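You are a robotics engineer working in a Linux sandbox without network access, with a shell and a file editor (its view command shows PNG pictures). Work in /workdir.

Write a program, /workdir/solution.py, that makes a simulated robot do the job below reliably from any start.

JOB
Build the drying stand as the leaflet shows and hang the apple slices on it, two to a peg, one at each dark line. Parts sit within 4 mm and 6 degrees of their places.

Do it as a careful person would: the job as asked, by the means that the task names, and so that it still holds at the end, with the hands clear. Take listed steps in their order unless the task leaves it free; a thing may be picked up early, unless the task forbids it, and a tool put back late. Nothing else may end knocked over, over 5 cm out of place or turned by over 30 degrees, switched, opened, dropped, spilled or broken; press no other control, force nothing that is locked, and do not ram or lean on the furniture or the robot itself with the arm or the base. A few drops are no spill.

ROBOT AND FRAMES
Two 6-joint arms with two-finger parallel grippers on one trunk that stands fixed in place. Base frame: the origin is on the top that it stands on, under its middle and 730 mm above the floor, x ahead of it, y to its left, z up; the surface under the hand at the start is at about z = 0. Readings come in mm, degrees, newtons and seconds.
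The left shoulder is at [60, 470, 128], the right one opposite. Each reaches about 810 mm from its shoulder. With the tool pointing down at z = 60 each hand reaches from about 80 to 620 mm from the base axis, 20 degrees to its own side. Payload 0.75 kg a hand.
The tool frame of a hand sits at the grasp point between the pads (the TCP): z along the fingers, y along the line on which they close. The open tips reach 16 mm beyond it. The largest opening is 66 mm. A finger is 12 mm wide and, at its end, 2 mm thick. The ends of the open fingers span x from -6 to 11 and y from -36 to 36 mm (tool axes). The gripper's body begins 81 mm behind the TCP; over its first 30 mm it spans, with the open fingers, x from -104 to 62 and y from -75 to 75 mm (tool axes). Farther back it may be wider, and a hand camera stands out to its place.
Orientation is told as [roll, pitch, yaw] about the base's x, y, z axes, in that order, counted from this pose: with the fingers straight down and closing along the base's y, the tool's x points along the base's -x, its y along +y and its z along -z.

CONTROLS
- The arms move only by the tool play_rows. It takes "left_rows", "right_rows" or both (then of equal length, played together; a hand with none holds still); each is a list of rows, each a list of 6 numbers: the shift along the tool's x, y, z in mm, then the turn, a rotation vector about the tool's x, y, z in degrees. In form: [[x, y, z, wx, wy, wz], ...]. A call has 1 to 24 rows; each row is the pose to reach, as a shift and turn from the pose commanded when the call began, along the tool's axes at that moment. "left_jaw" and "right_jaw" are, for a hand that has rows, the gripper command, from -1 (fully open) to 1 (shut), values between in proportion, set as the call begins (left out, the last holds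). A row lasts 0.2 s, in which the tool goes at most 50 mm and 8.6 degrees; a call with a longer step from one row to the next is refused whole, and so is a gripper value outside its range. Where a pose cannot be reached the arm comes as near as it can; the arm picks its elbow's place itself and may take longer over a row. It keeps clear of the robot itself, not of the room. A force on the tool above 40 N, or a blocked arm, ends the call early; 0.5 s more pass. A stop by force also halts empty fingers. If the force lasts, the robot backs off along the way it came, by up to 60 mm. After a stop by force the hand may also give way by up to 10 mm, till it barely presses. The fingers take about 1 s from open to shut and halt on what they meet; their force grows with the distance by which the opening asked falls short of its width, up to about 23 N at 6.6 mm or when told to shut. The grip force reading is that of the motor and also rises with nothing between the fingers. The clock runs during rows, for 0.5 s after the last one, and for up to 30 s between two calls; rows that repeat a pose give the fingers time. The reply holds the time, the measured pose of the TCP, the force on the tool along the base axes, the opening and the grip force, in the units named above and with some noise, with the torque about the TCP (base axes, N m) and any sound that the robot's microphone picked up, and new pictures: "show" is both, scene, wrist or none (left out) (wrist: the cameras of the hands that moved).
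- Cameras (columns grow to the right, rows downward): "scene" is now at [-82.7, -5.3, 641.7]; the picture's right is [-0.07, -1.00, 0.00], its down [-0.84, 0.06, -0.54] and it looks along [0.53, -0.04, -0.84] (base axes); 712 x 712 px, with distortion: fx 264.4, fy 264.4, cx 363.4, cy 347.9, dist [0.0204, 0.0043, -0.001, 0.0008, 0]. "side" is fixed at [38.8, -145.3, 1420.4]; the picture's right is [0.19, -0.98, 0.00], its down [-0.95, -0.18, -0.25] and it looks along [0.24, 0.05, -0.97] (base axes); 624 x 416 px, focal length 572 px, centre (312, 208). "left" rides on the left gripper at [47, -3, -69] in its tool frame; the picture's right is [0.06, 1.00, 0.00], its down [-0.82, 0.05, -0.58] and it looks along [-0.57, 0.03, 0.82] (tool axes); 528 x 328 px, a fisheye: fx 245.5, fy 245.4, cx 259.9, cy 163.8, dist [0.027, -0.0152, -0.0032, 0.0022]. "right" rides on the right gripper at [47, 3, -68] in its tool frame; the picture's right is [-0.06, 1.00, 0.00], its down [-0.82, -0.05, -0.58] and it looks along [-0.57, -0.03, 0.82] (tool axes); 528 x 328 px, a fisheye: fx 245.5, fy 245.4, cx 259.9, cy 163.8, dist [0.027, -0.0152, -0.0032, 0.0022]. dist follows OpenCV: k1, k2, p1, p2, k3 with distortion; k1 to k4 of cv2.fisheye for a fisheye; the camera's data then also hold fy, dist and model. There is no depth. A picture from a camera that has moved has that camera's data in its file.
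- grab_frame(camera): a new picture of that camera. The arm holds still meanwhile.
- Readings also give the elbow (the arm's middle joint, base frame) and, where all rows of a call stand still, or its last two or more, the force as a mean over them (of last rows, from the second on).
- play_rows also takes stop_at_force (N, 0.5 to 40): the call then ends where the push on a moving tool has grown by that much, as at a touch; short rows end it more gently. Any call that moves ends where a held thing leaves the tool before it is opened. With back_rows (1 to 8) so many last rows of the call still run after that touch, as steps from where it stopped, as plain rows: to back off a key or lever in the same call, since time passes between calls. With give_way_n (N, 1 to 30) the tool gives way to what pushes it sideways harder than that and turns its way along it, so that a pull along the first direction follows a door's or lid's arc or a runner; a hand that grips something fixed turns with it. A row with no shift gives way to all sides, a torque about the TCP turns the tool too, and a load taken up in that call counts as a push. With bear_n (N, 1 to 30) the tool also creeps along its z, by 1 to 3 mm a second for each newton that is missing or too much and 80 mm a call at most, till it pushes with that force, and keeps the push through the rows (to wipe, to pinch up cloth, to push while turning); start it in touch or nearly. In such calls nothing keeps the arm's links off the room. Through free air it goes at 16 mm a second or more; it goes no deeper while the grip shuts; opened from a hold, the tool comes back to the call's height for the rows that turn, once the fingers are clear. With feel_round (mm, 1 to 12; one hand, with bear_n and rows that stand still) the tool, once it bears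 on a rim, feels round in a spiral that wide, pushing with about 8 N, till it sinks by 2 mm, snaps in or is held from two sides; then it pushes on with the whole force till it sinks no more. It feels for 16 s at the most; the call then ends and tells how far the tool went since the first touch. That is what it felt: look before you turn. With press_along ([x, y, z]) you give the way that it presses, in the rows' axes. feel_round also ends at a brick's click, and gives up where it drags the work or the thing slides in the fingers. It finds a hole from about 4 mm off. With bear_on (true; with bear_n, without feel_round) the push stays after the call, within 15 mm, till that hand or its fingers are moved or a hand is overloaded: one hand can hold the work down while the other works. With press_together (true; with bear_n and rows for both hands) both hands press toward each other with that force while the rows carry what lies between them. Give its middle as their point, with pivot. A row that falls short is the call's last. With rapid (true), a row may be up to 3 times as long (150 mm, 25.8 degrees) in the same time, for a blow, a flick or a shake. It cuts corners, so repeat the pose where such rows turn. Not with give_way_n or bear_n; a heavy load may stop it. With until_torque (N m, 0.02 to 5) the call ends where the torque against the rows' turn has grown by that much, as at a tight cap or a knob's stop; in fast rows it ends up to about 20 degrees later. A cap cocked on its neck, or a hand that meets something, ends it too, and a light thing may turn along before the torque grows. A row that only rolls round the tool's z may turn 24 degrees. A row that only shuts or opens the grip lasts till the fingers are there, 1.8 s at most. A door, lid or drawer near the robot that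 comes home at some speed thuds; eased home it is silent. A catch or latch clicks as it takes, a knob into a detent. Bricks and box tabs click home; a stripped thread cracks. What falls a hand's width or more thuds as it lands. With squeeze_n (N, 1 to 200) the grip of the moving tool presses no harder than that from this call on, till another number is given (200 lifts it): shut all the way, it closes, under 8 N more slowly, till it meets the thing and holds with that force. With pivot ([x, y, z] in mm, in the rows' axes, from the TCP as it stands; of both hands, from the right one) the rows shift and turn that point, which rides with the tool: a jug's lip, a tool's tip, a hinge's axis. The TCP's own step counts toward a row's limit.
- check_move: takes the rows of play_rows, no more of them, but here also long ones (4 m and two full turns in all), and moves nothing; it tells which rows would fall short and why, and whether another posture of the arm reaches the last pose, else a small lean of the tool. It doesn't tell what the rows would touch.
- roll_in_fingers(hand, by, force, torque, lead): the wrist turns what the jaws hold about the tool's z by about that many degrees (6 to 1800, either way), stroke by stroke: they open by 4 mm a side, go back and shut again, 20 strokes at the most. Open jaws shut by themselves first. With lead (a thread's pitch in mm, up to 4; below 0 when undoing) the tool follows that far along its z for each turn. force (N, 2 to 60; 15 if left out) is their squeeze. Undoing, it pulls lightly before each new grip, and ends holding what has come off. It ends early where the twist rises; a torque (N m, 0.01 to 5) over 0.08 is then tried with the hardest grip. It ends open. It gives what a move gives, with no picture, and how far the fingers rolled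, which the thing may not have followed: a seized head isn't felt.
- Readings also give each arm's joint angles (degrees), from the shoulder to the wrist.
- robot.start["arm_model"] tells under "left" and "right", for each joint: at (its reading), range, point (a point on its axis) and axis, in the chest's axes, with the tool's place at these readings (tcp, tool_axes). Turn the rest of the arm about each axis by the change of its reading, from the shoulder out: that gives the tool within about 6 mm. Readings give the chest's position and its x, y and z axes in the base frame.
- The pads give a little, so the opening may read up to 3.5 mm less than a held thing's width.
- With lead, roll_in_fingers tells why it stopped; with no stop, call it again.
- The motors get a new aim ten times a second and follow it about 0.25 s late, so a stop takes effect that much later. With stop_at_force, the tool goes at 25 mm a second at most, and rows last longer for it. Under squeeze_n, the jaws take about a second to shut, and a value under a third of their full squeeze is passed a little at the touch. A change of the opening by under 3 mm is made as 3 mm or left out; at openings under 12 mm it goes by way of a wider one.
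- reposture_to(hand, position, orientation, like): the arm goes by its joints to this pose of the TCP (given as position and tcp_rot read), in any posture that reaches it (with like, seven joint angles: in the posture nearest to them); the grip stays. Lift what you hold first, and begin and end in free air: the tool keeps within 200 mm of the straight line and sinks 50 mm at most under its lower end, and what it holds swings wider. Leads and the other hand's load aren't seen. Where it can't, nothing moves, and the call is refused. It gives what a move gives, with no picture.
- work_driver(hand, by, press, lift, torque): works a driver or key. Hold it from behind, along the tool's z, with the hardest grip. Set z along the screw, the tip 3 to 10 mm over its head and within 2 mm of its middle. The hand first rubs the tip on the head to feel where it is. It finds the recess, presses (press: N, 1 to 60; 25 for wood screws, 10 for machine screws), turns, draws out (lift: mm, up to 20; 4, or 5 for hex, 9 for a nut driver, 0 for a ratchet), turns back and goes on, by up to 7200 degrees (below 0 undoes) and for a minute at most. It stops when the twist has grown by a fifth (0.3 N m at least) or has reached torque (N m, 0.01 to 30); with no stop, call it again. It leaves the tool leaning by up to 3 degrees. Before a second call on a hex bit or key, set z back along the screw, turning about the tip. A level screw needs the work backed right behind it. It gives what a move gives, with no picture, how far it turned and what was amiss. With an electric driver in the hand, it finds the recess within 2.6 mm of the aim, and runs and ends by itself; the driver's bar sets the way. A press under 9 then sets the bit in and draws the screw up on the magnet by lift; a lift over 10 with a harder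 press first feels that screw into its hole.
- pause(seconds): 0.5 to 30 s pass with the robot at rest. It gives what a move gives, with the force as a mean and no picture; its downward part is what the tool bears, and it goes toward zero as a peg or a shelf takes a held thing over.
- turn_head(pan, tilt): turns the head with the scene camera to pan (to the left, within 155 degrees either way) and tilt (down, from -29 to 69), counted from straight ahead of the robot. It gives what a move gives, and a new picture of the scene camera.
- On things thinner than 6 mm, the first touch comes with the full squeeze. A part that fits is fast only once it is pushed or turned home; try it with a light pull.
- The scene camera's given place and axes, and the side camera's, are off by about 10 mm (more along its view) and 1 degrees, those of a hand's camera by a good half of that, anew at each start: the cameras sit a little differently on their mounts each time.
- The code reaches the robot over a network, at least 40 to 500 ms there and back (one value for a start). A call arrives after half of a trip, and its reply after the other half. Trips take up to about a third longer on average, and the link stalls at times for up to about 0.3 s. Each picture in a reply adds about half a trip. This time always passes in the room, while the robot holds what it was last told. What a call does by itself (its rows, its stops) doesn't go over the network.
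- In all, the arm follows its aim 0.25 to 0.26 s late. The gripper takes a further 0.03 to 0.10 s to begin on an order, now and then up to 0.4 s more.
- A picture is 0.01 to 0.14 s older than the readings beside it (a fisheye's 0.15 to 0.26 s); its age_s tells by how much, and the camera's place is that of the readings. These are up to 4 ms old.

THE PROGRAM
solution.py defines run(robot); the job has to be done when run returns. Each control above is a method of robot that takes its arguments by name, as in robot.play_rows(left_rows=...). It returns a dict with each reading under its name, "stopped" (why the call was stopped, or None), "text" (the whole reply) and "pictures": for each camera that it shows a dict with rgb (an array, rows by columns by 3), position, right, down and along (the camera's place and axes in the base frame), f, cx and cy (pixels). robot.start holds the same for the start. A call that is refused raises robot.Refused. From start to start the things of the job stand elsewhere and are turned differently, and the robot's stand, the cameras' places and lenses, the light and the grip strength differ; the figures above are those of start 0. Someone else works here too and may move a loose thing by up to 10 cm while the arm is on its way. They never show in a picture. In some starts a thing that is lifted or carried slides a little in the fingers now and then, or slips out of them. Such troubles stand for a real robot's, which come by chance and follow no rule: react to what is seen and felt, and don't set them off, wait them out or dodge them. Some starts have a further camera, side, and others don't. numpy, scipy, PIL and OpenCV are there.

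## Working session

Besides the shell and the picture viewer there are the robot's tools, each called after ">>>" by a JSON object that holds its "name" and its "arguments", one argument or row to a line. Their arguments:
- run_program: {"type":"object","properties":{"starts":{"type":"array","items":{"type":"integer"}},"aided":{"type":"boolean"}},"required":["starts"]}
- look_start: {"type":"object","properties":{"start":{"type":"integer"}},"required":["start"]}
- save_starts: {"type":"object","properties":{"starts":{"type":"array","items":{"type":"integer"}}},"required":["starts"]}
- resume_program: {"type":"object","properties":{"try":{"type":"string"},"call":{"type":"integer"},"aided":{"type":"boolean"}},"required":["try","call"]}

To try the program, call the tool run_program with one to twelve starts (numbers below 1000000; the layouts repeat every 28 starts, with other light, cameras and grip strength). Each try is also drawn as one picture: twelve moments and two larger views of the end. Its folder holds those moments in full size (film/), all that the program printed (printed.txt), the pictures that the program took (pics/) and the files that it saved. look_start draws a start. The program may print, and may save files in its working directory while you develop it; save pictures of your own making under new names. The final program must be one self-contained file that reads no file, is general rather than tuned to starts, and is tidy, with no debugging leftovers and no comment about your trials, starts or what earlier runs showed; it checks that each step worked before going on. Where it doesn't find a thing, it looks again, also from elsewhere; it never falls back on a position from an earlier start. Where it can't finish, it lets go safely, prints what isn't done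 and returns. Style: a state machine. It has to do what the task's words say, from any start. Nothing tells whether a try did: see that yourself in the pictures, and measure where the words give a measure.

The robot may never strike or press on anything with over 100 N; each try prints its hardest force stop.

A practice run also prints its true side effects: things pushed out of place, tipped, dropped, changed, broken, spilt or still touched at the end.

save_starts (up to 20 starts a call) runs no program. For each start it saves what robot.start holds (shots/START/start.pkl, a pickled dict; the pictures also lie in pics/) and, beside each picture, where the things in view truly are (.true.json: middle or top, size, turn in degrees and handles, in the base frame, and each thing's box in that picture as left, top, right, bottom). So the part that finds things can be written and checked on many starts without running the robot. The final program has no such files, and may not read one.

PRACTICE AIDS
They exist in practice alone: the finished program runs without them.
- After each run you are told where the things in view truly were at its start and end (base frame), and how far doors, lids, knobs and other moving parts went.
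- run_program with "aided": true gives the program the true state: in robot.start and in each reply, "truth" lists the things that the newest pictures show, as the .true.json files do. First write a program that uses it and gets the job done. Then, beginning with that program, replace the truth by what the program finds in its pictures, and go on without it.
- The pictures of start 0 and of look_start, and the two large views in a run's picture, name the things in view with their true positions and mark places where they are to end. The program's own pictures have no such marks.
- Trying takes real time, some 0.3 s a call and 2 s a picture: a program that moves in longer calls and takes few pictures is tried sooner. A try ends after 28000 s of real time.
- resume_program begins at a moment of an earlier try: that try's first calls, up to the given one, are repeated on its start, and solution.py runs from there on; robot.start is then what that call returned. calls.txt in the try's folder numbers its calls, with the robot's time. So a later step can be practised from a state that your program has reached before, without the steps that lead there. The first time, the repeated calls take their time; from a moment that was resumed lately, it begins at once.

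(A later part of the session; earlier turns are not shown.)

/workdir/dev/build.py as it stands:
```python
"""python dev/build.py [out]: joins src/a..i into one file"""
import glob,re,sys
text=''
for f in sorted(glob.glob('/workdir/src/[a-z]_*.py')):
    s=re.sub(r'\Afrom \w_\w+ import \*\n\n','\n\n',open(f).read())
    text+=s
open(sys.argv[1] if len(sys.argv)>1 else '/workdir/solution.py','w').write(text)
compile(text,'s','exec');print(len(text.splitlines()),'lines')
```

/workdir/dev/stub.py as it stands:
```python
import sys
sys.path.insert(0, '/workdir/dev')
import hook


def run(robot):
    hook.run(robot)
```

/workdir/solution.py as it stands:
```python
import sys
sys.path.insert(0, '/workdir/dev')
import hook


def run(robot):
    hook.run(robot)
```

```bash
cd /workdir/src; cat i_job.py | tail -n +381
```

```text
                        world.match(camera, picture, world.family(other))
                picture.hidden[:] = 0
                world.match(camera, picture, [hand])
            self.park(hand)
        self.order = working_order(world.pose("foot"))
        return State.CHOOSE

    # ------------------------------------------------------------ states: one part after the other

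    def choose(self):
        world = self.world
        if self.hand:
            return State.DECIDE
        if self.unchecked or self.lost:
            return State.CHECK if self.unchecked else State.SEEK
        for self.goal in self.order:
            if self.goal not in self.filled:
                first_slice = self.place.kind == "slice" and "slice" not in map(kind_of, self.filled.values())
                return State.INSPECT if first_slice and not self.inspected else State.PICK
        return State.FINISH if self.inspected else State.INSPECT

    def pick(self):
        """Lifts the nearest spare part that can be brought to the place; strays go first."""
        world = self.world
        spare = [name for name in world.things() if kind_of(name) == self.place.kind and name not in self.filled.values()]
        for name in sorted(spare, key=lambda name: (world.parent[name] in STORED, remoteness(world.pose(name)))):
            self.part, self.plan = name, plan_picking(world, name, self.place, world.pose(self.base), self.misses[self.goal])
            if np.isfinite(self.plan.cost):
                break
        else:
            raise Trouble(f"no hand can bring a {self.place.kind} to the {self.goal}")
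        self.park(OTHER[self.plan.hand])
        self.origin = self.take()
        self.body.slide(self.hand, shift(z=LIFT) @ world.pose(self.hand))
        self.expect(self.hand, self.part)
        return State.DECIDE

    def decide(self):
        self.plan = self.way_on()
        if np.isinf(self.plan.cost):
            return State.PUT_DOWN
        return State.BRING if self.plan.hand == self.hand else State.HAND_OVER

    def hand_over(self):
        world, body, giver, held = self.world, self.body, self.hand, self.grip
        meeting = plan_meeting(world, giver, self.part, held, self.plan.grip)
        if meeting is None:
            return State.PUT_DOWN
        body.travel(giver, meeting[0])
        body.relax(giver)
        self.unsettle(self.part, 0.5)
        self.expect(giver, self.part)
        self.plan = self.plan._replace(copy=meeting[1])
        self.take()
        body.grip(giver, held.opening)
        body.slide(giver, world.pose(giver) @ shift(z=-60))
        self.park(giver)
        self.expect(self.hand, self.part)
        return State.DECIDE

    def bring(self):
        self.body.travel(self.hand, self.aim(self.place.depth + STAND_OFF))
        self.unsettle(self.part, 0.5 if self.place.kind == "slice" else 1)
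        self.expect(self.hand, self.base, self.part)
        return State.LINE_UP

    def line_up(self):
        """Comes up to the place from straight ahead, so that no joint has to turn back at the last."""
        body, hand, depth = self.body, self.hand, self.place.depth
        toward_camera = unit(self.from_seat(hand + " camera")[1])
        self.offset = toward_camera * AIM_OFFSETS[self.misses[self.goal][hand] % len(AIM_OFFSETS)]
        body.slide(hand, self.aim(depth + 14))
        self.unsettle(self.part, 0.2)
        self.expect(hand, self.base, self.part)
        body.slide(hand, self.aim(depth + 7), free=False)
        self.creep(depth + 5)
        self.unsettle(self.part, 0.2)
        self.expect(hand, self.base, self.part)
        for out in (3, 2, 1):
            if self.creep(depth + out) < (1.5 if self.place.kind == "slice" else 0.7):
                break
        return self.engage(depth)

    def thread(self):
        """Leads a slice just over the end of its peg and, once it is seen to be on, along to its line."""
        self.offset, just_on = np.zeros(3), self.place.depth - STROKES["slice"]
        if self.from_seat(self.part)[0] > just_on:
            self.body.slide(self.hand, self.aim(just_on), 5)
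            if self.gauge() > just_on + 5.5:
                return State.WITHDRAW
        self.body.slide(self.hand, self.aim(6), 8)
        self.shake(self.base)
        self.expect(self.hand, self.base)
        self.body.settle(self.hand, self.aim(0), self.tip(), 1.3 + abs(self.place.out))
        return State.RELEASE

    def push(self):
        """Makes one stroke, short enough not to tip the stand, and looks how far the part got."""
        place, (before, _) = self.place, self.from_seat(self.part)
        target = max(min(before, place.depth + 1) - STROKES[place.kind], -3)
        tool = self.aim(target)
        if before > place.depth - 1 and not self.stalls:
            self.creep(target)
        else:
            self.body.slide(self.hand, tool, 3, False)
        after, stalled = self.gauge(), max(target + 4.5, 3)
        if stalled < after < place.depth + (0.3 if place.kind == "peg" else 4):
            self.wiggle(tool)
            after = self.gauge()
        self.stalls = self.stalls + 1 if after > min(stalled, before - 1) else 0
        if after < (3 if self.stalls else HOME):
            return State.RELEASE
        if self.stalls < 2 and after < place.depth - 0.3:
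            return State.PUSH
        return State.WITHDRAW

    def withdraw(self):
        """Draws the part straight back for a new try, but lets go of one that is well in or that doesn't come free."""
        world, body, hand, place = self.world, self.body, self.hand, self.place
        if self.seen_in > (CAUGHT if self.failed is State.WITHDRAW else WELL_IN[place.kind]):
            return State.RELEASE
        self.engaged, self.failed = self.seen_in > CAUGHT, None
        way = world.pose(self.base)[:3, :3] @ place.out
        body.relax(hand)
        body.slide(hand, shift(*way * max(place.depth + 8 - self.from_seat(self.part)[0], 8)) @ world.pose(hand), 5, False)
        self.engaged &= place.kind == "peg"
        self.note_miss()
        out = self.gauge()
        if self.seen_in > CAUGHT:
            return self.engage(out)
        self.engaged = False
        body.slide(hand, shift(*way * max(place.depth + STAND_OFF - out, 5)) @ world.pose(hand))
        return State.LINE_UP if self.way_on().hand == hand else State.DECIDE

    def release(self):
        hand, place, (out, _) = self.hand, self.place, self.from_seat(self.part)
        if place.kind == "slice" and self.failed is not State.RELEASE:
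            self.body.slide(hand, shift(z=-HANG) @ self.world.true_tool(hand, self.body.drives[hand].aim), 4)
        self.filled[self.goal], self.failed = self.part, None
        self.unchecked.append(self.goal)
        self.shake(self.base)
        self.let_go(self.base, shift(*place.out * out * (place.out[Z] == 0)) @ place.seat,
                    SEATED_PLAY[place.kind] + spread(out * place.out[Z] * UP, 0))
        if self.locate(hand) >= IN_PLACE and not self.misplaced(self.goal):
            self.unchecked.pop()
        return State.CHOOSE

    def check(self):
        """Looks from other sides at a part that did not show at its place."""
        world, self.goal = self.world, self.unchecked[0]
        self.part, pose = self.filled[self.goal], world.pose(self.base) @ self.place.seat
        middle, sightings = carry(pose, [SHAPES[self.place.kind].middle])[0], []
        sides = [pose[:3, :3] @ side for side in ((0.8, -0.5, 1), (-0.8, -0.5, 1), (0, -0.2, 1))]
        for hand in self.views(middle, 190, sides):
            world.put(self.part, self.base, self.place.seat, SEATED_PLAY[self.place.kind] * 2)
            support = self.locate(hand)
            if support >= IN_PLACE:
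                sightings.append((support, self.misplaced(self.goal), world.seat[self.part]))
                if support >= CERTAIN and not sightings[-1][1]:
                    break
        if not sightings and self.failed is not State.CHECK:
            raise Trouble(f"the {self.part} doesn't show at its place")
        self.unchecked.pop(0)
        if not sightings:
            self.lose(self.part)
            return State.CHOOSE
        _, misplaced, seat = max(sightings, key=lambda sighting: sighting[0] - 0.08 * sighting[1])
        world.put(self.part, self.base, seat, SEATED_PLAY[self.place.kind])
        mendable = not world.children(self.part) and self.visits[self.goal, State.ADJUST] < MOST_ADJUSTMENTS
        return State.ADJUST if misplaced and mendable else State.CHOOSE

    def adjust(self):
        """Takes a part again where it sits, to bring it right home."""
        self.plan = plan_retaking(self.world, self.part, self.place, self.world.pose(self.base))
        if np.isinf(self.plan.cost):
            return State.CHOOSE
        self.unchecked.append(self.goal)
        self.park(OTHER[self.plan.hand])
        self.take()
        del self.filled[self.unchecked.pop()]
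        state = self.engage(self.from_seat(self.part)[0])
        self.gauge()
        return state

    def inspect(self):
        """Looks the whole stand over; parts that don't show at their places get a closer check."""
        pose, seen = self.world.pose("bar"), set()
        for hand in self.views(carry(pose, [(0, -60, 0)])[0], 280, [pose[:3, :3] @ (x, -0.5, 1) for x in (-0.5, 0.5)]):
            self.shake("bar", 0.5)
            seen |= {name for name, share in self.look(hand, "bar").items()
                     if share >= (IN_PLACE if self.world.children(name) else SURE)}
        self.unchecked = [goal for goal in self.order
                          if goal in self.filled and (self.filled[goal] not in seen or self.misplaced(goal))]
        self.inspected = True
        return State.CHOOSE

    # ------------------------------------------------------------ states: when something has gone wrong

    def recover(self):
        """Finds out what the fingers still hold, and gets both hands clear."""
        world, body = self.world, self.body
        for hand in HANDS:
            body.relax(hand)
        if self.hand and not self.holds(self.hand, self.grip):
            pose = world.pose(self.part)
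            height = (world.pose(self.origin[0]) @ self.origin[1])[Z, 3]
            world.put(self.part, None, shift(z=height - pose[Z, 3]) @ pose, spread(1, 1))
            self.hand, self.engaged = None, False
        if self.engaged:
            return State.RELEASE if self.failed is State.RELEASE else State.WITHDRAW
        if self.failed in (State.SURVEY, State.SEEK):
            body.robot.turn_head(**GAZES[self.visits[self.goal, State.RECOVER] % len(GAZES)])
        if self.hand and self.failed in (State.BRING, State.LINE_UP):
            self.note_miss()
        if not self.hand and self.part and self.part not in self.filled.values():
            self.lose(self.part)
        for hand in sorted(HANDS, key=lambda hand: hand == self.hand):
            if hand != self.hand:
                body.grip(hand, min(max(world.opening[hand], 16) + 8, OPEN))
                if Space(world, hand, world.opening[hand]).clearance(solve(hand, world.pose(hand))) < TRAVEL_MARGIN:
                    body.slide(hand, world.pose(hand) @ shift(z=-50))
            self.park(hand)
        if self.hand:
            self.unsettle(self.part, 2)
            if self.look(self.hand, self.part).get(self.part, 0) < IN_PLACE:
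                return State.PUT_DOWN
            if self.visits[self.goal, State.RECOVER] % 3 == 0:
                self.unchecked += [self.place.on] * (self.place.on in PLACES)
                return State.PUT_DOWN
        return State.SURVEY

    def seek(self):
        """Looks from three sides for a lost part: where it was last, then wherever the head sees its like."""
        world, name = self.world, self.lost[0]
        kind, known = kind_of(name), [other for other in world.things() if other not in self.lost]
        for hand in HANDS:
            self.park(hand)
        overview = Search(self.body.picture("scene"), world.pose("scene"))
        overview.blank_for(kind, world, known)
        for guess in [world.pose(name)] + find([overview], kind, resting(kind), 2)[:4]:
            spot, searches = carry(guess, [SHAPES[kind].middle])[0] * (1, 1, 0) + 30 * UP, []
            sides = (turn(Z, RANDOM.uniform(0, 2) + np.array([0, 2.1, 4.2])) @ (0.6, 0, 1, 0))[:, :3]
            for hand in self.views(spot, 190 + 1.3 * SHAPES[kind].size, sides):
                if self.look(hand, *STORED, "foot").get(name, 0) >= SURE:
                    self.lost.remove(name)
                    return State.CHOOSE
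                searches.append(Search(self.picture, world.pose(hand + " camera")))
                searches[-1].blank_for(kind, world, known)
            if len(searches) > 1 and self.identify(name, searches, spot):
                self.lost.remove(name)
                return State.CHOOSE
        raise Trouble(f"the {name} is nowhere to be seen")

    def identify(self, name, searches, near):
        """Fits a part at each likely pose, and keeps the best if two of the pictures bear it out."""
        world, kind = self.world, kind_of(name)
        shape, known = SHAPES[kind], [other for other in world.things() if other not in self.lost]
        start, best = world.state(), (IN_PLACE + 0.05, None)

        def likely(pose):
            return world.has_room(kind, pose, known) and sum(search.has_colour(shape, pose) for search in searches) > 1

        for loose in (0, 1):
            poses = [*filter(likely, find(searches, kind, resting(kind), 8, loose, near))]
            for pose, flip in itertools.product(poses[:6], FLIPS[kind]):
                world.restore(start)
                doubt = spread(3, 4) if loose else lying_doubt(pose @ flip, 2, 3)
                world.put(name, None, pose @ flip, around(shape.middle, doubt + spread(0.04 * np.ptp(shape.bounds, axis=0), 0.3)))
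                supports = [self.recall(name, search) for search in searches * 2][len(searches):]
                if likely(world.seat[name]):
                    best = max(best, (np.mean(sorted(supports)[-2:]), world.seat[name]), key=lambda entry: entry[0])
        world.restore(start)
        if best[1] is not None:
            world.put(name, None, best[1], around(shape.middle, spread(2, 2)))
        return best[1] is not None

    def recall(self, name, search):
        """The support for a part in an earlier picture."""
        self.world.put("memory", None, search.eye, spread(1, 0.2))
        return self.world.match("memory", search.picture, [name], 0.4).get(name, 0)

    def put_down(self):
        """Sets the held part down to be taken anew: where it came from or, if that doesn't show, on a free spot."""
        world, body, hand = self.world, self.body, self.hand
        home = world.pose(self.origin[0]) @ self.origin[1]
        for homes in ([home], []):
            pose = plan_laying(world, hand, self.part, self.grip, homes)
            if pose is None:
                raise Trouble(f"there is no place to put the {self.part} down")
            parent = self.origin[0] if self.origin[0] in STORED and gap(pose, home)[0] < 1 else None
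            seat = inverse(world.pose(parent)) @ pose
            body.travel(hand, shift(z=LIFT) @ pose @ inverse(world.seat[self.part]))
            if not parent or max(self.look(hand, parent).values(), default=SURE) >= IN_PLACE:
                break
        tool = world.pose(parent) @ seat @ inverse(world.seat[self.part])
        body.settle(hand, shift(z=24) @ tool)
        body.slide(hand, tool, 4)
        self.let_go(parent, seat, STORED_PLAY.get(parent, spread(1, 1)))
        self.lose(self.part)
        return State.CHOOSE

    def give_up(self):
        if self.engaged and self.failed is not State.GIVE_UP:
            self.withdraw()
        if self.engaged:
            self.release()
        if self.hand:
            self.put_down()
        return State.FINISH

    def finish(self):
        for hand in {*HANDS} - {self.hand}:
            self.park(hand)
        return State.DONE


def run(robot):
    job = Job(robot)
    while job.state is not State.DONE:
        job.step()
    print("Not done: " + ", ".join(job.undone()) if job.undone() else "The stand is built and all slices hang at their lines.")
```

```bash
cd /workdir/src; cat f_plan.py g_arms.py h_grips.py
```

```text
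from e_search import *

# ---------------------------------------------------------------- planning moves

ROOMY = 40
TRAVEL_MARGIN = 22
JOINT_LEVERS = np.array([500, 500, 400, 150, 200, 100])
BODY_BALLS = np.array([(x, y, -88, 22) for x in (-15, 15) for y in (-60, -30, 0, 30, 60)]
                      + [(-5, 0, -120, 38), (0, 0, -160, 46), (0, 0, -200, 48), (-90, 0, -118, 34),
                         (-50, 0, -125, 25), (52, 0, -78, 19), (42, 0, -100, 24)], float)
LINK_BALLS = {1: np.array([(0, 0, z, 50) for z in (215, 290)], float),
              2: np.array([(x, 0, 0, 50) for x in (0, 60, 120, 180, 240)], float)}


def gripper_balls(opening):
    """Balls (x, y, z, radius) that fill the gripper."""
    balls = [(22, 17, -52, 12)]
    for depth in (1.5, 7, 15, 26, 41, 59, 76):
        (x0, x1), y = finger_section(depth)
        radius = np.ptp(y) / 2
        balls += [(x, np.mean(y), 16 - depth, radius) for x in np.linspace(x0 + radius, x1 - radius, 3)]
    balls = np.array(balls) + (0, opening / 2, 0, 0)
    return np.r_[balls, balls * (1, -1, 1, 1), BODY_BALLS]


def load_balls(shape, seat):
    """Balls that cover a held thing."""
    size = np.ptp(shape.bounds, axis=0)
    counts = np.ceil(size / max(size.min(), 12) - 0.3).astype(int)
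    cells = (np.array(list(np.ndindex(*counts))) + 0.5) * size / counts + shape.bounds[0]
    return np.c_[carry(seat, cells), np.full(len(cells), 0.7 * (size / counts).max())]


class Space:
    """The free room of one arm, with its fingers opened so far and with what it holds."""

    def __init__(self, world, hand, opening, ignore=(), other_arm=True):
        self.hand, self.wall = hand, world.table.bounds[1, X]
        held = world.children(hand)
        self.balls = np.concatenate([gripper_balls(opening)] + [
            load_balls(SHAPES[kind_of(name)], world.seat[name]) for name in held if name not in ignore])
        names = [name for name in world.things() if name not in held and name not in ignore]
        self.bodies = [(SHAPES[kind_of(name)], pose) for name, pose in zip(names, world.poses(names))]
        self.bodies += [(TRUNK_SHAPE, np.eye(4))] + (world.arm_bodies(OTHER[hand]) if other_arm else [])

    def clearance(self, joints):
        """For each posture: the least distance to anything, ROOMY at the most."""
        frames = links(self.hand, joints)
        parts = [(frames[-1], self.balls)] + [(frames[link], balls) for link, balls in LINK_BALLS.items()]
        centres = np.concatenate([carry(pose, balls[:, :3]) for pose, balls in parts], -2)
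        radii = np.concatenate([balls[:, 3] for _, balls in parts]) + 0 * centres[..., Z]
        free = np.minimum(np.minimum(centres[..., Z], self.wall - centres[..., X]) - radii, ROOMY)
        for shape, pose in self.bodies:
            local = carry(inverse(pose), centres)
            near = np.maximum(shape.bounds[0] - local, local - shape.bounds[1]).max(-1) < radii + free
            free[near] = np.minimum(free[near], shape.distance(local[near]) - radii[near])
        return free.min(-1)

    def route(self, start, goal):
        """Postures from start to goal with free straight ways between them; None if there are none."""
        ends = np.array([start, goal])
        slack = np.minimum(self.clearance(ends), TRAVEL_MARGIN) - 2
        tools = forward(self.hand, ends)
        raised = solve(self.hand, np.concatenate([shift(z=np.array([40, 90, 160])) @ tools[:, None],
                                                  tools[:, None] @ shift(z=np.array([-40, -90]))], 1)).reshape(-1, 6)
        for count, widening in ((0, 0.15), (60, 0.15), (200, 0.1), (200, 0.05), (300, 0.02)):
            blend = start + RANDOM.uniform(0, 1, (count, 1)) * (goal - start)
            nodes = np.r_[raised, blend + RANDOM.normal((0, -15, 0, 0, 0, 0), (20, 20, 20, 15, 20, 30), (count, 6)) * DEG]
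            if count:
                nodes = np.r_[nodes, self.way_out(start), self.way_out(goal)]
            nodes = np.r_[ends, nodes[(leeway(nodes) > 0) & self.roomy(nodes, ends, slack, widening)]]
            tightness = (ROOMY - self.clearance(nodes)) / 8 * (count > 0)
            costs = 30 + np.linalg.norm((nodes[:, None] - nodes) * JOINT_LEVERS, axis=-1) * (1 + tightness[:, None] + tightness)
            proved = set()
            for _ in range(150):
                lengths, before = dijkstra(costs, indices=0, return_predecessors=True)
                if np.isinf(lengths[1]):
                    break
                chain = [1]
                while chain[0]:
                    chain.insert(0, before[chain[0]])
                for a, b in set(zip(chain, chain[1:])) - proved:
                    steps = int(np.linalg.norm((nodes[b] - nodes[a]) * JOINT_LEVERS) / 12) + 2
                    if not self.roomy(np.linspace(nodes[a], nodes[b], steps), ends, slack, widening).all():
                        costs[a, b] = np.inf
                        break
                    proved.add((a, b))
                else:
                    return nodes[chain]
        return None

    def way_out(self, joints):
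        """Postures that lead out of a tight spot, step by step toward more room."""
        way = [joints]
        for _ in range(8):
            tries = way[-1] + 25 * unit(RANDOM.normal(size=(60, 6))) / JOINT_LEVERS
            from_end = np.linalg.norm((tries - joints) * JOINT_LEVERS, axis=1)
            way.append(tries[np.argmax(self.clearance(tries) + 0.1 * from_end + 10 * np.minimum(leeway(tries), 0))])
        return way[1:]

    def roomy(self, postures, ends, slack, widening):
        """Which postures keep the margin; it may be smaller only near the ends of the whole route."""
        from_ends = np.linalg.norm((postures[:, None] - ends) * JOINT_LEVERS, axis=-1)
        return self.clearance(postures) >= np.minimum((slack + widening * from_ends).min(1), TRAVEL_MARGIN)
from f_plan import *

# ---------------------------------------------------------------- moving and looking

FRICTION = np.array([0.3, 0.5, 0.38, 0.16, 0.12, 0.3]) * DEG
STILL = 0.12 / JOINT_LEVERS
OPEN = 66
CAMERA_MOUNT = spread((3.6, 3.6, 6.5), 0.4)
HEAD_MOUNT = spread((7, 7, 12), 0.8)


class Trouble(Exception):
    """A step did not go as planned."""


def read_tool(reply, hand):
    rotation = Rotation.from_euler("xyz", reply[hand + "_tcp_rot"], degrees=True).as_matrix()
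    return frame(rotation, reply[hand + "_position"]) @ TOOL_DOWN


class Drive:
    """Learns how far each soft joint stays off its command: by a bias, and by friction against its way."""

    def __init__(self, hand):
        self.hand, self.command, self.aim, self.way = hand, None, None, np.zeros(6)
        self.play = np.c_[np.zeros(6), FRICTION]
        self.cov = np.tile(np.diag([0.3, 0.08]) ** 2 * DEG ** 2, (6, 1, 1))

    def command_for(self, joints, way):
        return joints - sag(self.hand, joints) - self.play[:, 0] + way * self.play[:, 1]

    def learn(self, before, after, moving):
        travel = abs(after - before) + 0.3 * np.linalg.norm(after - before)
        self.cov += np.diag([1, 0.03]) * (0.025 * DEG + 0.3 * DEG * np.sqrt(np.minimum(travel, 0.5)))[:, None, None] ** 2
        rows = np.c_[np.ones(6), -self.way]
        surprise = self.command_for(after, self.way) - self.command
        lever = np.einsum("jab,jb->ja", self.cov, rows)
        gain = moving[:, None] * lever / ((lever * rows).sum(1) + (0.08 * DEG) ** 2)[:, None]
        self.play += gain * surprise[:, None]
        self.play[:, 1] = np.clip(self.play[:, 1], 0.2 * FRICTION, 3 * FRICTION)
        self.cov -= gain[:, :, None] * lever[:, None]


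class Body:
    """The robot's arms, grippers and cameras, in terms of where the tools truly are."""

    def __init__(self, robot, world):
        self.robot, self.world = robot, world
        self.drives = {hand: Drive(hand) for hand in HANDS}
        self.read(robot.start)

    def read(self, reply):
        self.reply = reply
        for hand in HANDS:
            self.world.read_joints(hand, solve(hand, read_tool(reply, hand)))
            self.world.opening[hand] = reply[hand + "_grip_width"]

    def anchor(self, hand, joints):
        """Commands a posture outright, so that the command is known again."""
        drive = self.drives[hand]
        command = drive.command_for(joints, 0)
        tool = forward(hand, command)
        angles = Rotation.from_matrix((tool @ TOOL_DOWN)[:3, :3]).as_euler("xyz", degrees=True)
        self.read(self.robot.reposture_to(hand=hand, position=tool[:3, 3].tolist(), orientation=angles.tolist(),
                                          like=np.insert(command * MIRROR[hand] / DEG, 2, 0).tolist()))
        drive.command, drive.aim, drive.way = command, joints, np.zeros(6)

    def play(self, hand, commands, **options):
        drive = self.drives[hand]
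        for first in range(0, len(commands), 24):
            part = np.array(commands[first:first + 24])
            rows = [untwist(step) / np.repeat([1, DEG], 3) for step in inverse(forward(hand, drive.command)) @ forward(hand, part)]
            self.read(self.robot.play_rows(**{hand + "_rows": np.array(rows).tolist()},
                                           **(options if first + 24 >= len(commands) else {})))
            drive.command = part[-1]
            if self.reply["stopped"] or "out of reach" in self.reply["text"]:
                drive.command = None
                raise Trouble(f"the {hand} arm was stopped: {self.reply['stopped'] or 'out of reach'}")

    def follow(self, hand, postures, speed, free=True, **options):
        """Moves through postures, as the joints should read them, by at most speed mm in a row.

        A free move starts from where the arm is and teaches its drive; one in contact goes on from the last aim.
        """
        drive = self.drives[hand]
        if drive.command is None:
            self.anchor(hand, self.world.joints[hand])
        before = self.world.joints[hand]
        commands, moving = [drive.command], np.zeros(6, bool)
        for last, joints in zip([before if free else drive.aim, *postures], postures):
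            if leeway(joints) < min(-2.5, leeway(last) - 0.5):
                raise Trouble(f"the {hand} arm can't reach there")
            moving |= abs(joints - last) > STILL
            drive.way = np.where(abs(joints - last) > STILL, np.sign(joints - last), drive.way * moving)
            commands.append(drive.command_for(joints, drive.way))
        drive.aim = postures[-1]
        self.play(hand, paced(hand, np.array(commands), speed) + [commands[-1]] * 2, **options)
        if free:
            drive.learn(before, self.world.joints[hand], moving)

    def slide(self, hand, tool, speed=12, free=True, **options):
        """Moves the tool straight to a pose."""
        start = self.world.true_tool(hand, self.world.joints[hand] if free else self.drives[hand].aim)
        self.follow(hand, [self.world.joints_for(hand, pose) for pose in between(start, tool)], speed, free, **options)

    def settle(self, hand, tool, spot=np.eye(4), within=(0.7, 0.7, 1.2)):
        """Slides to a pose and corrects what the soft joints leave, till a spot of the tool is within so many mm."""
        for attempt in range(10):
            miss = untwist(inverse(tool @ spot) @ self.world.pose(hand) @ spot)
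            if max(np.linalg.norm(miss[:3] / within), np.linalg.norm(miss[3:]) / (0.6 * DEG)) < 1 + attempt / 10:
                break
            self.slide(hand, tool)

    def creep(self, hand, tool, spot, within):
        """Goes on toward a pose with no joint turning back, so that none jumps about within its play.

        The errors of a spot of the tool are weighed against each other by the twist that is within bounds.
        """
        drive, joints = self.drives[hand], self.world.joints[hand]
        miss = untwist(inverse(self.world.pose(hand) @ spot) @ tool @ spot)
        motion = adjoint(inverse(spot)) @ jacobian(hand, joints) * drive.way
        step = drive.way * nnls(motion / within[:, None], miss / within)[0]
        drive.play[:, 0] += drive.command_for(joints, drive.way) - drive.command
        drive.aim, command = joints + step, drive.command + step
        self.play(hand, paced(hand, np.array([drive.command, command]), 3) + [command] * 2)

    def travel(self, hand, tool, ignore=(), **options):
        """Moves the tool to a pose on a way that keeps clear of everything."""
        world = self.world
        space = Space(world, hand, world.opening[hand], ignore)
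        route = space.route(solve(hand, world.pose(hand)), solve(hand, tool))
        if route is None:
            raise Trouble(f"the {hand} arm finds no free way")
        way = np.concatenate([np.linspace(a, b, int(abs(b - a).max() / 0.15) + 2)[1:] for a, b in zip(route, route[1:])])
        self.follow(hand, [world.joints_for(hand, pose) for pose in forward(hand, way)],
                    28 if world.children(hand) else 40, **options)

    def relax(self, hand):
        """Takes the pull off the joints, so that the arm stays where it is."""
        self.drives[hand].aim = self.world.joints[hand]
        self.follow(hand, [self.world.joints[hand]], 12, False)

    def grip(self, hand, opening, squeeze=200):
        self.play(hand, [self.drives[hand].command] * 5, squeeze_n=squeeze, **{hand + "_jaw": max(1 - 2 * opening / OPEN, -1)})

    def picture(self, camera):
        """A picture from the head, or from a hand that stands still."""
        if camera == "scene":
            picture = Picture(self.robot.grab_frame(camera=camera)["pictures"][camera])
            self.world.head = picture.pose
            return picture
        hand = self.world.parent[camera]
        self.play(hand, [self.drives[hand].command], show="wrist")
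        picture = Picture(self.reply["pictures"][hand])
        picture.hide_fingers(inverse(self.world.seat[camera]), self.world.opening[hand])
        return picture


def paced(hand, commands, speed):
    """Rows along a path of commands that start and end gently."""
    tools = forward(hand, commands)
    steps = [max(distance, 6.5 * angle, 1e-6) for distance, angle in map(gap, tools, tools[1:])]
    along = np.r_[0, np.cumsum(np.maximum(steps, abs(np.diff(commands, axis=0)).max(1) * 200))]
    count = int(np.ceil(along[-1] / speed)) + 2 * (along[-1] > 2 * speed)
    strides = np.minimum(np.minimum(np.arange(1, count + 1), np.arange(count, 0, -1)) / 3, 1)
    marks = np.cumsum(strides) / strides.sum() * along[-1]
    return list(np.stack([np.interp(marks, along, column) for column in commands.T], 1))
from g_arms import *

# ---------------------------------------------------------------- places, grips and the choice between them

HANG = CORE_RADIUS - PEG_RADIUS
UP, FRONT = np.array([0, 0, 1.0]), np.array([0, -1.0, 0])
HALF_TURNS = turn(Z, np.array([0, np.pi]))
ROLLS = turn(Y, np.arange(0, 360, 15) * DEG)
SYMMETRIES = {"foot": HALF_TURNS[:1], "mast": HALF_TURNS, "bar": np.r_[HALF_TURNS, HALF_TURNS @ turn(X, np.pi)],
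              "peg": ROLLS, "slice": np.r_[ROLLS, ROLLS @ HALF_TURNS[1]]}

# A part goes to its seat on the place named "on"; it meets that part "depth" before, coming from the side "out".
# It first stops "aside" of that line where it would hide its place from the hand's camera.
Place = collections.namedtuple("Place", "kind on seat out depth aside", defaults=[np.zeros(3)])
PLACES = {"socket": Place("mast", "ground", shift(0, SOCKET_Y, BOARD_TOP), UP, SOCKET_TOP - BOARD_TOP),
          "fork": Place("bar", "socket", shift(z=FORK_FLOOR + 15), UP, MAST_HEIGHT - FORK_FLOOR, 30 * FRONT)}
for hole, hole_x in enumerate(HOLES, 1):
    PLACES[f"hole {hole}"] = Place("peg", "fork", shift(hole_x, -12), FRONT, TENON)
    for row, line in zip(("inner", "outer"), DARK_LINES):
        PLACES[f"{row} line of peg {hole}"] = Place("slice", f"hole {hole}", shift(0, -line, -HANG), FRONT,
                                                    PEG_LENGTH - line + SLICE_HALF)
STAND_OFF = 20
SLANTS = collections.defaultdict(lambda: (0,), slice=(0, -20, 20))


def working_order(foot):
    """The places in the leaflet's order: far pegs first, and slices in turns that keep the bar in balance."""
    first, last = np.linalg.norm(carry(foot, [(HOLES[0], 0, 0), (HOLES[-1], 0, 0)]) - SHOULDER["right"], axis=1)
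    holes = (1, 2, 3, 4) if first > last else (4, 3, 2, 1)
    return (["socket", "fork"] + [f"hole {hole}" for hole in holes]
            + [f"{row} line of peg {holes[i]}" for row in ("inner", "outer") for i in (2, 0, 3, 1)])


def way_in(place, copy, slant, out):
    """A part's pose on its base while it is so far out. A slice is held clear of its peg, and may start slanted."""
    offset = place.out * out + place.aside * (out >= place.depth + STAND_OFF) + UP * HANG * (place.kind == "slice")
    return shift(*offset) @ place.seat @ copy @ turn(X, slant * DEG * np.clip(out / place.depth, 0, 1))


# The tool's pose on a part, the part's width there, the opening to come with, and whether it leaves the joint free.
# Grips that differ only in how deep the part sits between the fingers are of one sort.
Grip = collections.namedtuple("Grip", "pose width opening cost fits sort")


def make_grip(point, side, lean, short, width, opening, cost, fits=True, way=UPRIGHT):
    """From above a part that lies this way, turned by side and leant about the closing line; short of the point."""
    pose = shift(*point) @ inverse(way) @ turn(Z, side * DEG) @ TOOL_DOWN @ turn(Y, lean * DEG) @ shift(z=-short)
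    return Grip(pose, width, opening, cost, fits, (point, side, lean))


GRIPS = {
    "mast": [make_grip((0, 0, 124), 0, lean, 8, 36, 62, cost)
             for lean, cost in ((-30, 2), (-15, 0.5), (0, 0), (10, 1), (75, 3), (90, 3))]
    + [make_grip((0, 0, height), side, lean, 8, width, 62, 3, lean > 70)
       for height in (70, 95) for side, width in ((0, 36), (90, 24)) for lean in (-90, -60, 45, 60, 75, 90)],
    "bar": [make_grip((x, 0, 2), 0, lean, 8, 24, 52, abs(lean) / 30 + (x < 0) * 2)
            for x in (30, -30) for lean in (-45, -30, -15, 0, 15, 30, 45)]
    + [make_grip((x, 0, 0), 0, lean, 8, 30, 56, 5, False, ON_SIDE) for x in (35, -35) for lean in (-30, 0, 30)],
    "peg": [make_grip((0, y, 0), side, lean, short, 11, 28, abs(lean - 40) / 25 + short / 4, y > -50)
            for y in (-21, -34, -74) for side in (-90, 90) for lean in (-35, -20, 0, 15, 30, 38, 45, 60) for short in (6, 12)],
    "slice": [make_grip((0, 0, 21), 0, lean, short, 8, 24, cost) for lean, short, cost in ((-30, 9, 2), (0, 9, 0), (30, 9, 2), (0, 13, 4))]
    + [make_grip((0, 0, 21.2), 0, lean, 14, 20, 30, 5, False, ON_SIDE) for lean in (-20, 0, 20)]}

Plan = collections.namedtuple("Plan", "cost hand grip copy slant", defaults=[None, 0])
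PASSING, MISSING, PERSISTING = 8, 3, 10
LIFT = 45


def rate(space, tools, needs):
    """The cost of each row of tool poses, whose columns need these clearances; infinite where it can't be done."""
    joints = solve(space.hand, tools)
    room = leeway(joints).min(1)
    tightness = (np.maximum(25 - room, 0) / 8) ** 2 + np.maximum(9 - room, 0)
    costs = np.where(room > 0, tightness + tools[:, 0, Z, Z] + 1, np.inf)
    for column, need in enumerate(needs):
        alive = np.isfinite(costs)
        spare = space.clearance(joints[alive, column]) - need
        costs[alive] += np.where(spare > 0, (np.maximum(4 - spare, 0) / 3) ** 2, np.inf)
    return costs


def rate_grips(world, hand, name, grips, poses):
    """The costs, by grip and row of poses, of holding a part at each pose of a row.

    The hand backs off from the first pose; the last one need only be within reach.
    """
    costs = np.full((len(grips), len(poses)), np.inf)
    for opening in {grip.opening for grip in grips}:
        chosen = [i for i, grip in enumerate(grips) if grip.opening == opening]
        tools = (poses @ np.array([grips[i].pose for i in chosen])[:, None, None]).reshape(-1, *poses.shape[1:])
        tools = np.concatenate([tools[:, :1] @ shift(z=np.array([-25, -60])), tools], 1)
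        space = Space(world, hand, opening, world.family(name), other_arm=False)
        costs[chosen] = rate(space, tools, (1, 3) + (0.5,) * (poses.shape[1] - 1)).reshape(len(chosen), -1)
    return costs


def rate_takes(world, hand, name, grips):
    """The costs, by grip and symmetric copy, of lifting a part from where it is."""
    lifts = shift(z=np.array([0, LIFT, -3]))
    return rate_grips(world, hand, name, grips, lifts @ (world.pose(name) @ SYMMETRIES[kind_of(name)])[:, None])


def blindness(camera, grip):
    """The cost of a grip on a peg for how little a camera that sits so on the tool sees of the hole."""
    shoulder, beyond = carry(inverse(grip.pose), [(0, 0, 0), (0, TENON + 14, 0)])[:, X]
    cut_off = beyond - camera[X, 3] - 3
    return 7 if beyond < shoulder else max(cut_off, 0) / 2 + 2 * max(cut_off - 14, 0)


def handicap(misses, hand, grips):
    """The costs of grips for each time that this hand has missed a place, and for doing so often with their sort."""
    return MISSING * misses[hand] + PERSISTING * np.array([max(misses[hand, grip.sort] - 2, 0) for grip in grips])


def rate_places(world, hand, name, grips, place, base, outs=None):
    """The costs, by grip, slant and symmetric copy, of bringing a part home; a hand on its side sees and aims badly."""
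    tools = base @ place.seat @ SYMMETRIES[place.kind] @ np.array([grip.pose for grip in grips])[:, None]
    own = 8 * tools[..., Z, Y] ** 4 + [[0 if grip.fits else np.inf] for grip in grips]
    if place.kind == "peg":
        own += [[blindness(world.seat[hand + " camera"], grip)] for grip in grips]
    costs = []
    for slant in SLANTS[place.kind]:
        poses = [base @ way_in(place, SYMMETRIES[place.kind], slant, out)
                 for out in (*(outs or (0, place.depth, place.depth + STAND_OFF)), -8)]
        costs.append(rate_grips(world, hand, name, grips, np.stack(poses, 1)) + abs(slant) / 8)
    return np.stack(costs, 1) + own[:, None]


def crowding(kind, giver):
    """The costs, by a taker's grip and its symmetric copy, of its nearness to a giver that holds the part so."""
    distances = []
    for grip in GRIPS[kind]:
        balls = gripper_balls(grip.opening)
        tools = inverse(giver.pose) @ SYMMETRIES[kind] @ grip.pose
        distances.append((gripper_shape(giver.opening).distance(carry(tools, balls[:, :3])) - balls[:, 3]).min(-1))
    distances = np.array(distances)
    return np.where(distances > 10, (np.maximum(35 - distances, 0) / 10) ** 2, np.inf)


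@functools.lru_cache(None)
def pair_costs(kind):
    return np.array([crowding(kind, grip).min(1) for grip in GRIPS[kind]])


def rate_onward(world, name, place, base, misses, passes):
    """The costs, by hand and grip, of getting a part home with so many hand-overs at the most."""
    grips = GRIPS[place.kind]
    own = np.array([grip.cost for grip in grips])
    costs = {hand: rate_places(world, hand, name, grips, place, base).min((1, 2)) + own + handicap(misses, hand, grips)
             for hand in HANDS}
    for _ in range(passes):
        costs = {hand: np.minimum(costs[hand], PASSING + own / 2 + (costs[OTHER[hand]] + pair_costs(place.kind)).min(1))
                 for hand in HANDS}
    return costs


def plan_picking(world, name, place, base, misses):
    """The best way to pick a part for a place, where it goes with that hand or by way of the other."""
    grips, plans = GRIPS[place.kind], []
    for hand, onward in rate_onward(world, name, place, base, misses, 2).items():
        costs = rate_takes(world, hand, name, grips) + onward[:, None]
        best, copy = np.unravel_index(costs.argmin(), costs.shape)
        plans.append(Plan(costs.min(), hand, grips[best], SYMMETRIES[place.kind][copy]))
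    return min(plans, key=lambda plan: plan.cost)


def plan_putting(world, hand, name, grip, place, base, misses):
    """The best way on for a part that a hand holds: with that hand, or with another grip of the other."""
    own = rate_places(world, hand, name, [grip], place, base)[0] + handicap(misses, hand, [grip])
    passing = PASSING + rate_onward(world, name, place, base, misses, 1)[OTHER[hand]] + crowding(place.kind, grip).min(1)
    slant, copy = np.unravel_index(own.argmin(), own.shape)
    return min(Plan(own.min(), hand, grip, SYMMETRIES[place.kind][copy], SLANTS[place.kind][slant]),
               Plan(passing.min(), OTHER[hand], GRIPS[place.kind][passing.argmin()]), key=lambda plan: plan.cost)


def plan_retaking(world, name, place, base):
    """The best way to take hold of a part that sits near its seat."""
    grips, plans = GRIPS[place.kind], []
    poses = shift(z=np.array([0, -3])) @ (world.pose(name) @ SYMMETRIES[place.kind])[:, None]
    for hand in HANDS:
        costs = (rate_grips(world, hand, name, grips, poses) + [[grip.cost] for grip in grips]
                 + rate_places(world, hand, name, grips, place, base, [0])[:, 0])
        best, copy = np.unravel_index(costs.argmin(), costs.shape)
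        plans.append(Plan(costs.min(), hand, grips[best], SYMMETRIES[place.kind][copy]))
    return min(plans, key=lambda plan: plan.cost)


def plan_laying(world, hand, name, grip, homes):
    """A pose to leave a held part at: one of these, or else on a free spot of the table."""
    kind = kind_of(name)
    spots = np.array(list(itertools.product(range(180, 560, 60), range(-480, 500, 80), (10,))), float)
    room = np.min([inside_outline(world.outline, spots)] + [SHAPES[kind_of(other)].distance(carry(inverse(world.pose(other)), spots))
                                                          for other in world.things() if other != name], 0)
    spots = spots[np.argsort(abs(np.linalg.norm(spots - SHOULDER[hand], axis=1) - 400) / 4 - np.minimum(room, 150))[:5]]
    ways = lying(kind, UPRIGHT) if kind == "slice" else LYING[kind]
    laid = [shift(*spot[:2]) @ turn(Z, yaw * DEG) @ way for spot in spots for yaw in range(0, 360, 45) for way in ways]
    for choices in filter(len, (homes, *(shift(z=drop) @ laid for drop in (0, 7, 15, 25, 40)))):
        poses = (np.array(choices)[:, None] @ SYMMETRIES[kind]).reshape(-1, 4, 4)
        costs = rate_grips(world, hand, name, [grip], shift(z=np.array([0, LIFT, -3])) @ poses[:, None])[0]
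        if np.isfinite(costs.min()):
            return poses[costs.argmin()]
    return None


ATTITUDES = np.array([turn(Z, way * DEG) @ turn(Y, tilt * DEG) @ turn(Z, (roll - way) * DEG) @ TOOL_DOWN
                      for tilt in (0, 20, 40, 60) for way in range(0, 360, 30 if tilt else 360) for roll in range(0, 360, 30)])
SIGHT = np.array([-np.sin(20 * DEG), 0, np.cos(20 * DEG)])


def plan_view(world, hand, point, distance, side):
    """A tool pose whose camera sees a point from that far, and as nearly as may be from that side."""
    sights = ATTITUDES[:, :3, :3] @ SIGHT
    tools = frame(position=point - distance * sights) @ ATTITUDES @ shift(*-world.seat[hand + " camera"][:3, 3])
    space = Space(world, hand, world.opening[hand])
    costs = (rate(space, tools[:, None], (TRAVEL_MARGIN + 8,)) + 20 * (1 + sights @ unit(np.array(side, float)))
             + np.linalg.norm((solve(hand, tools) - world.joints[hand]) * JOINT_LEVERS, axis=1) / 300)
    for best in np.argsort(costs)[:40]:
        eye = shift(*(distance * sights[best] - point))
        depth, _ = cast([(shape, eye @ pose) for shape, pose in space.bodies], sights[best][None])
        if np.isfinite(costs[best]) and depth[0] > distance - 50:
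            return tools[best]
    return None


def plan_meeting(world, giver, name, held, grip):
    """Where two hands best meet with a part: the giver's tool pose and the taker's symmetric copy of its grip."""
    taker, kind = OTHER[giver], kind_of(name)
    holds = world.seat[name] @ SYMMETRIES[kind] @ grip.pose
    crowded = crowding(kind, held)[[other is grip for other in GRIPS[kind]]][0]
    spots = shift(*np.array(list(itertools.product((260, 340), (-60, 60), (250, 310)))).T)
    gives = (spots[:, None] @ ATTITUDES).reshape(-1, 4, 4)
    costs = rate(Space(world, giver, world.opening[giver], other_arm=False), gives[:, None], (30,))
    chosen = np.argsort(costs)[:300]
    gives, costs = gives[chosen], costs[chosen, None] + crowded
    takes = (gives[:, None] @ holds)[np.isfinite(costs)]
    costs[np.isfinite(costs)] += rate(Space(world, taker, grip.opening, [name], other_arm=False),
                                      np.stack([takes, takes @ shift(z=-60)], 1), (25, 25))
    best, copy = np.unravel_index(costs.argmin(), costs.shape)
    return (gives[best], SYMMETRIES[kind][copy]) if np.isfinite(costs[best, copy]) else None
```

```bash
cd /workdir; cp -r src src_ctx11; cp dev/stub.py solution.py; python dev/build.py /tmp/b.py
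```

```text
2313 lines
```

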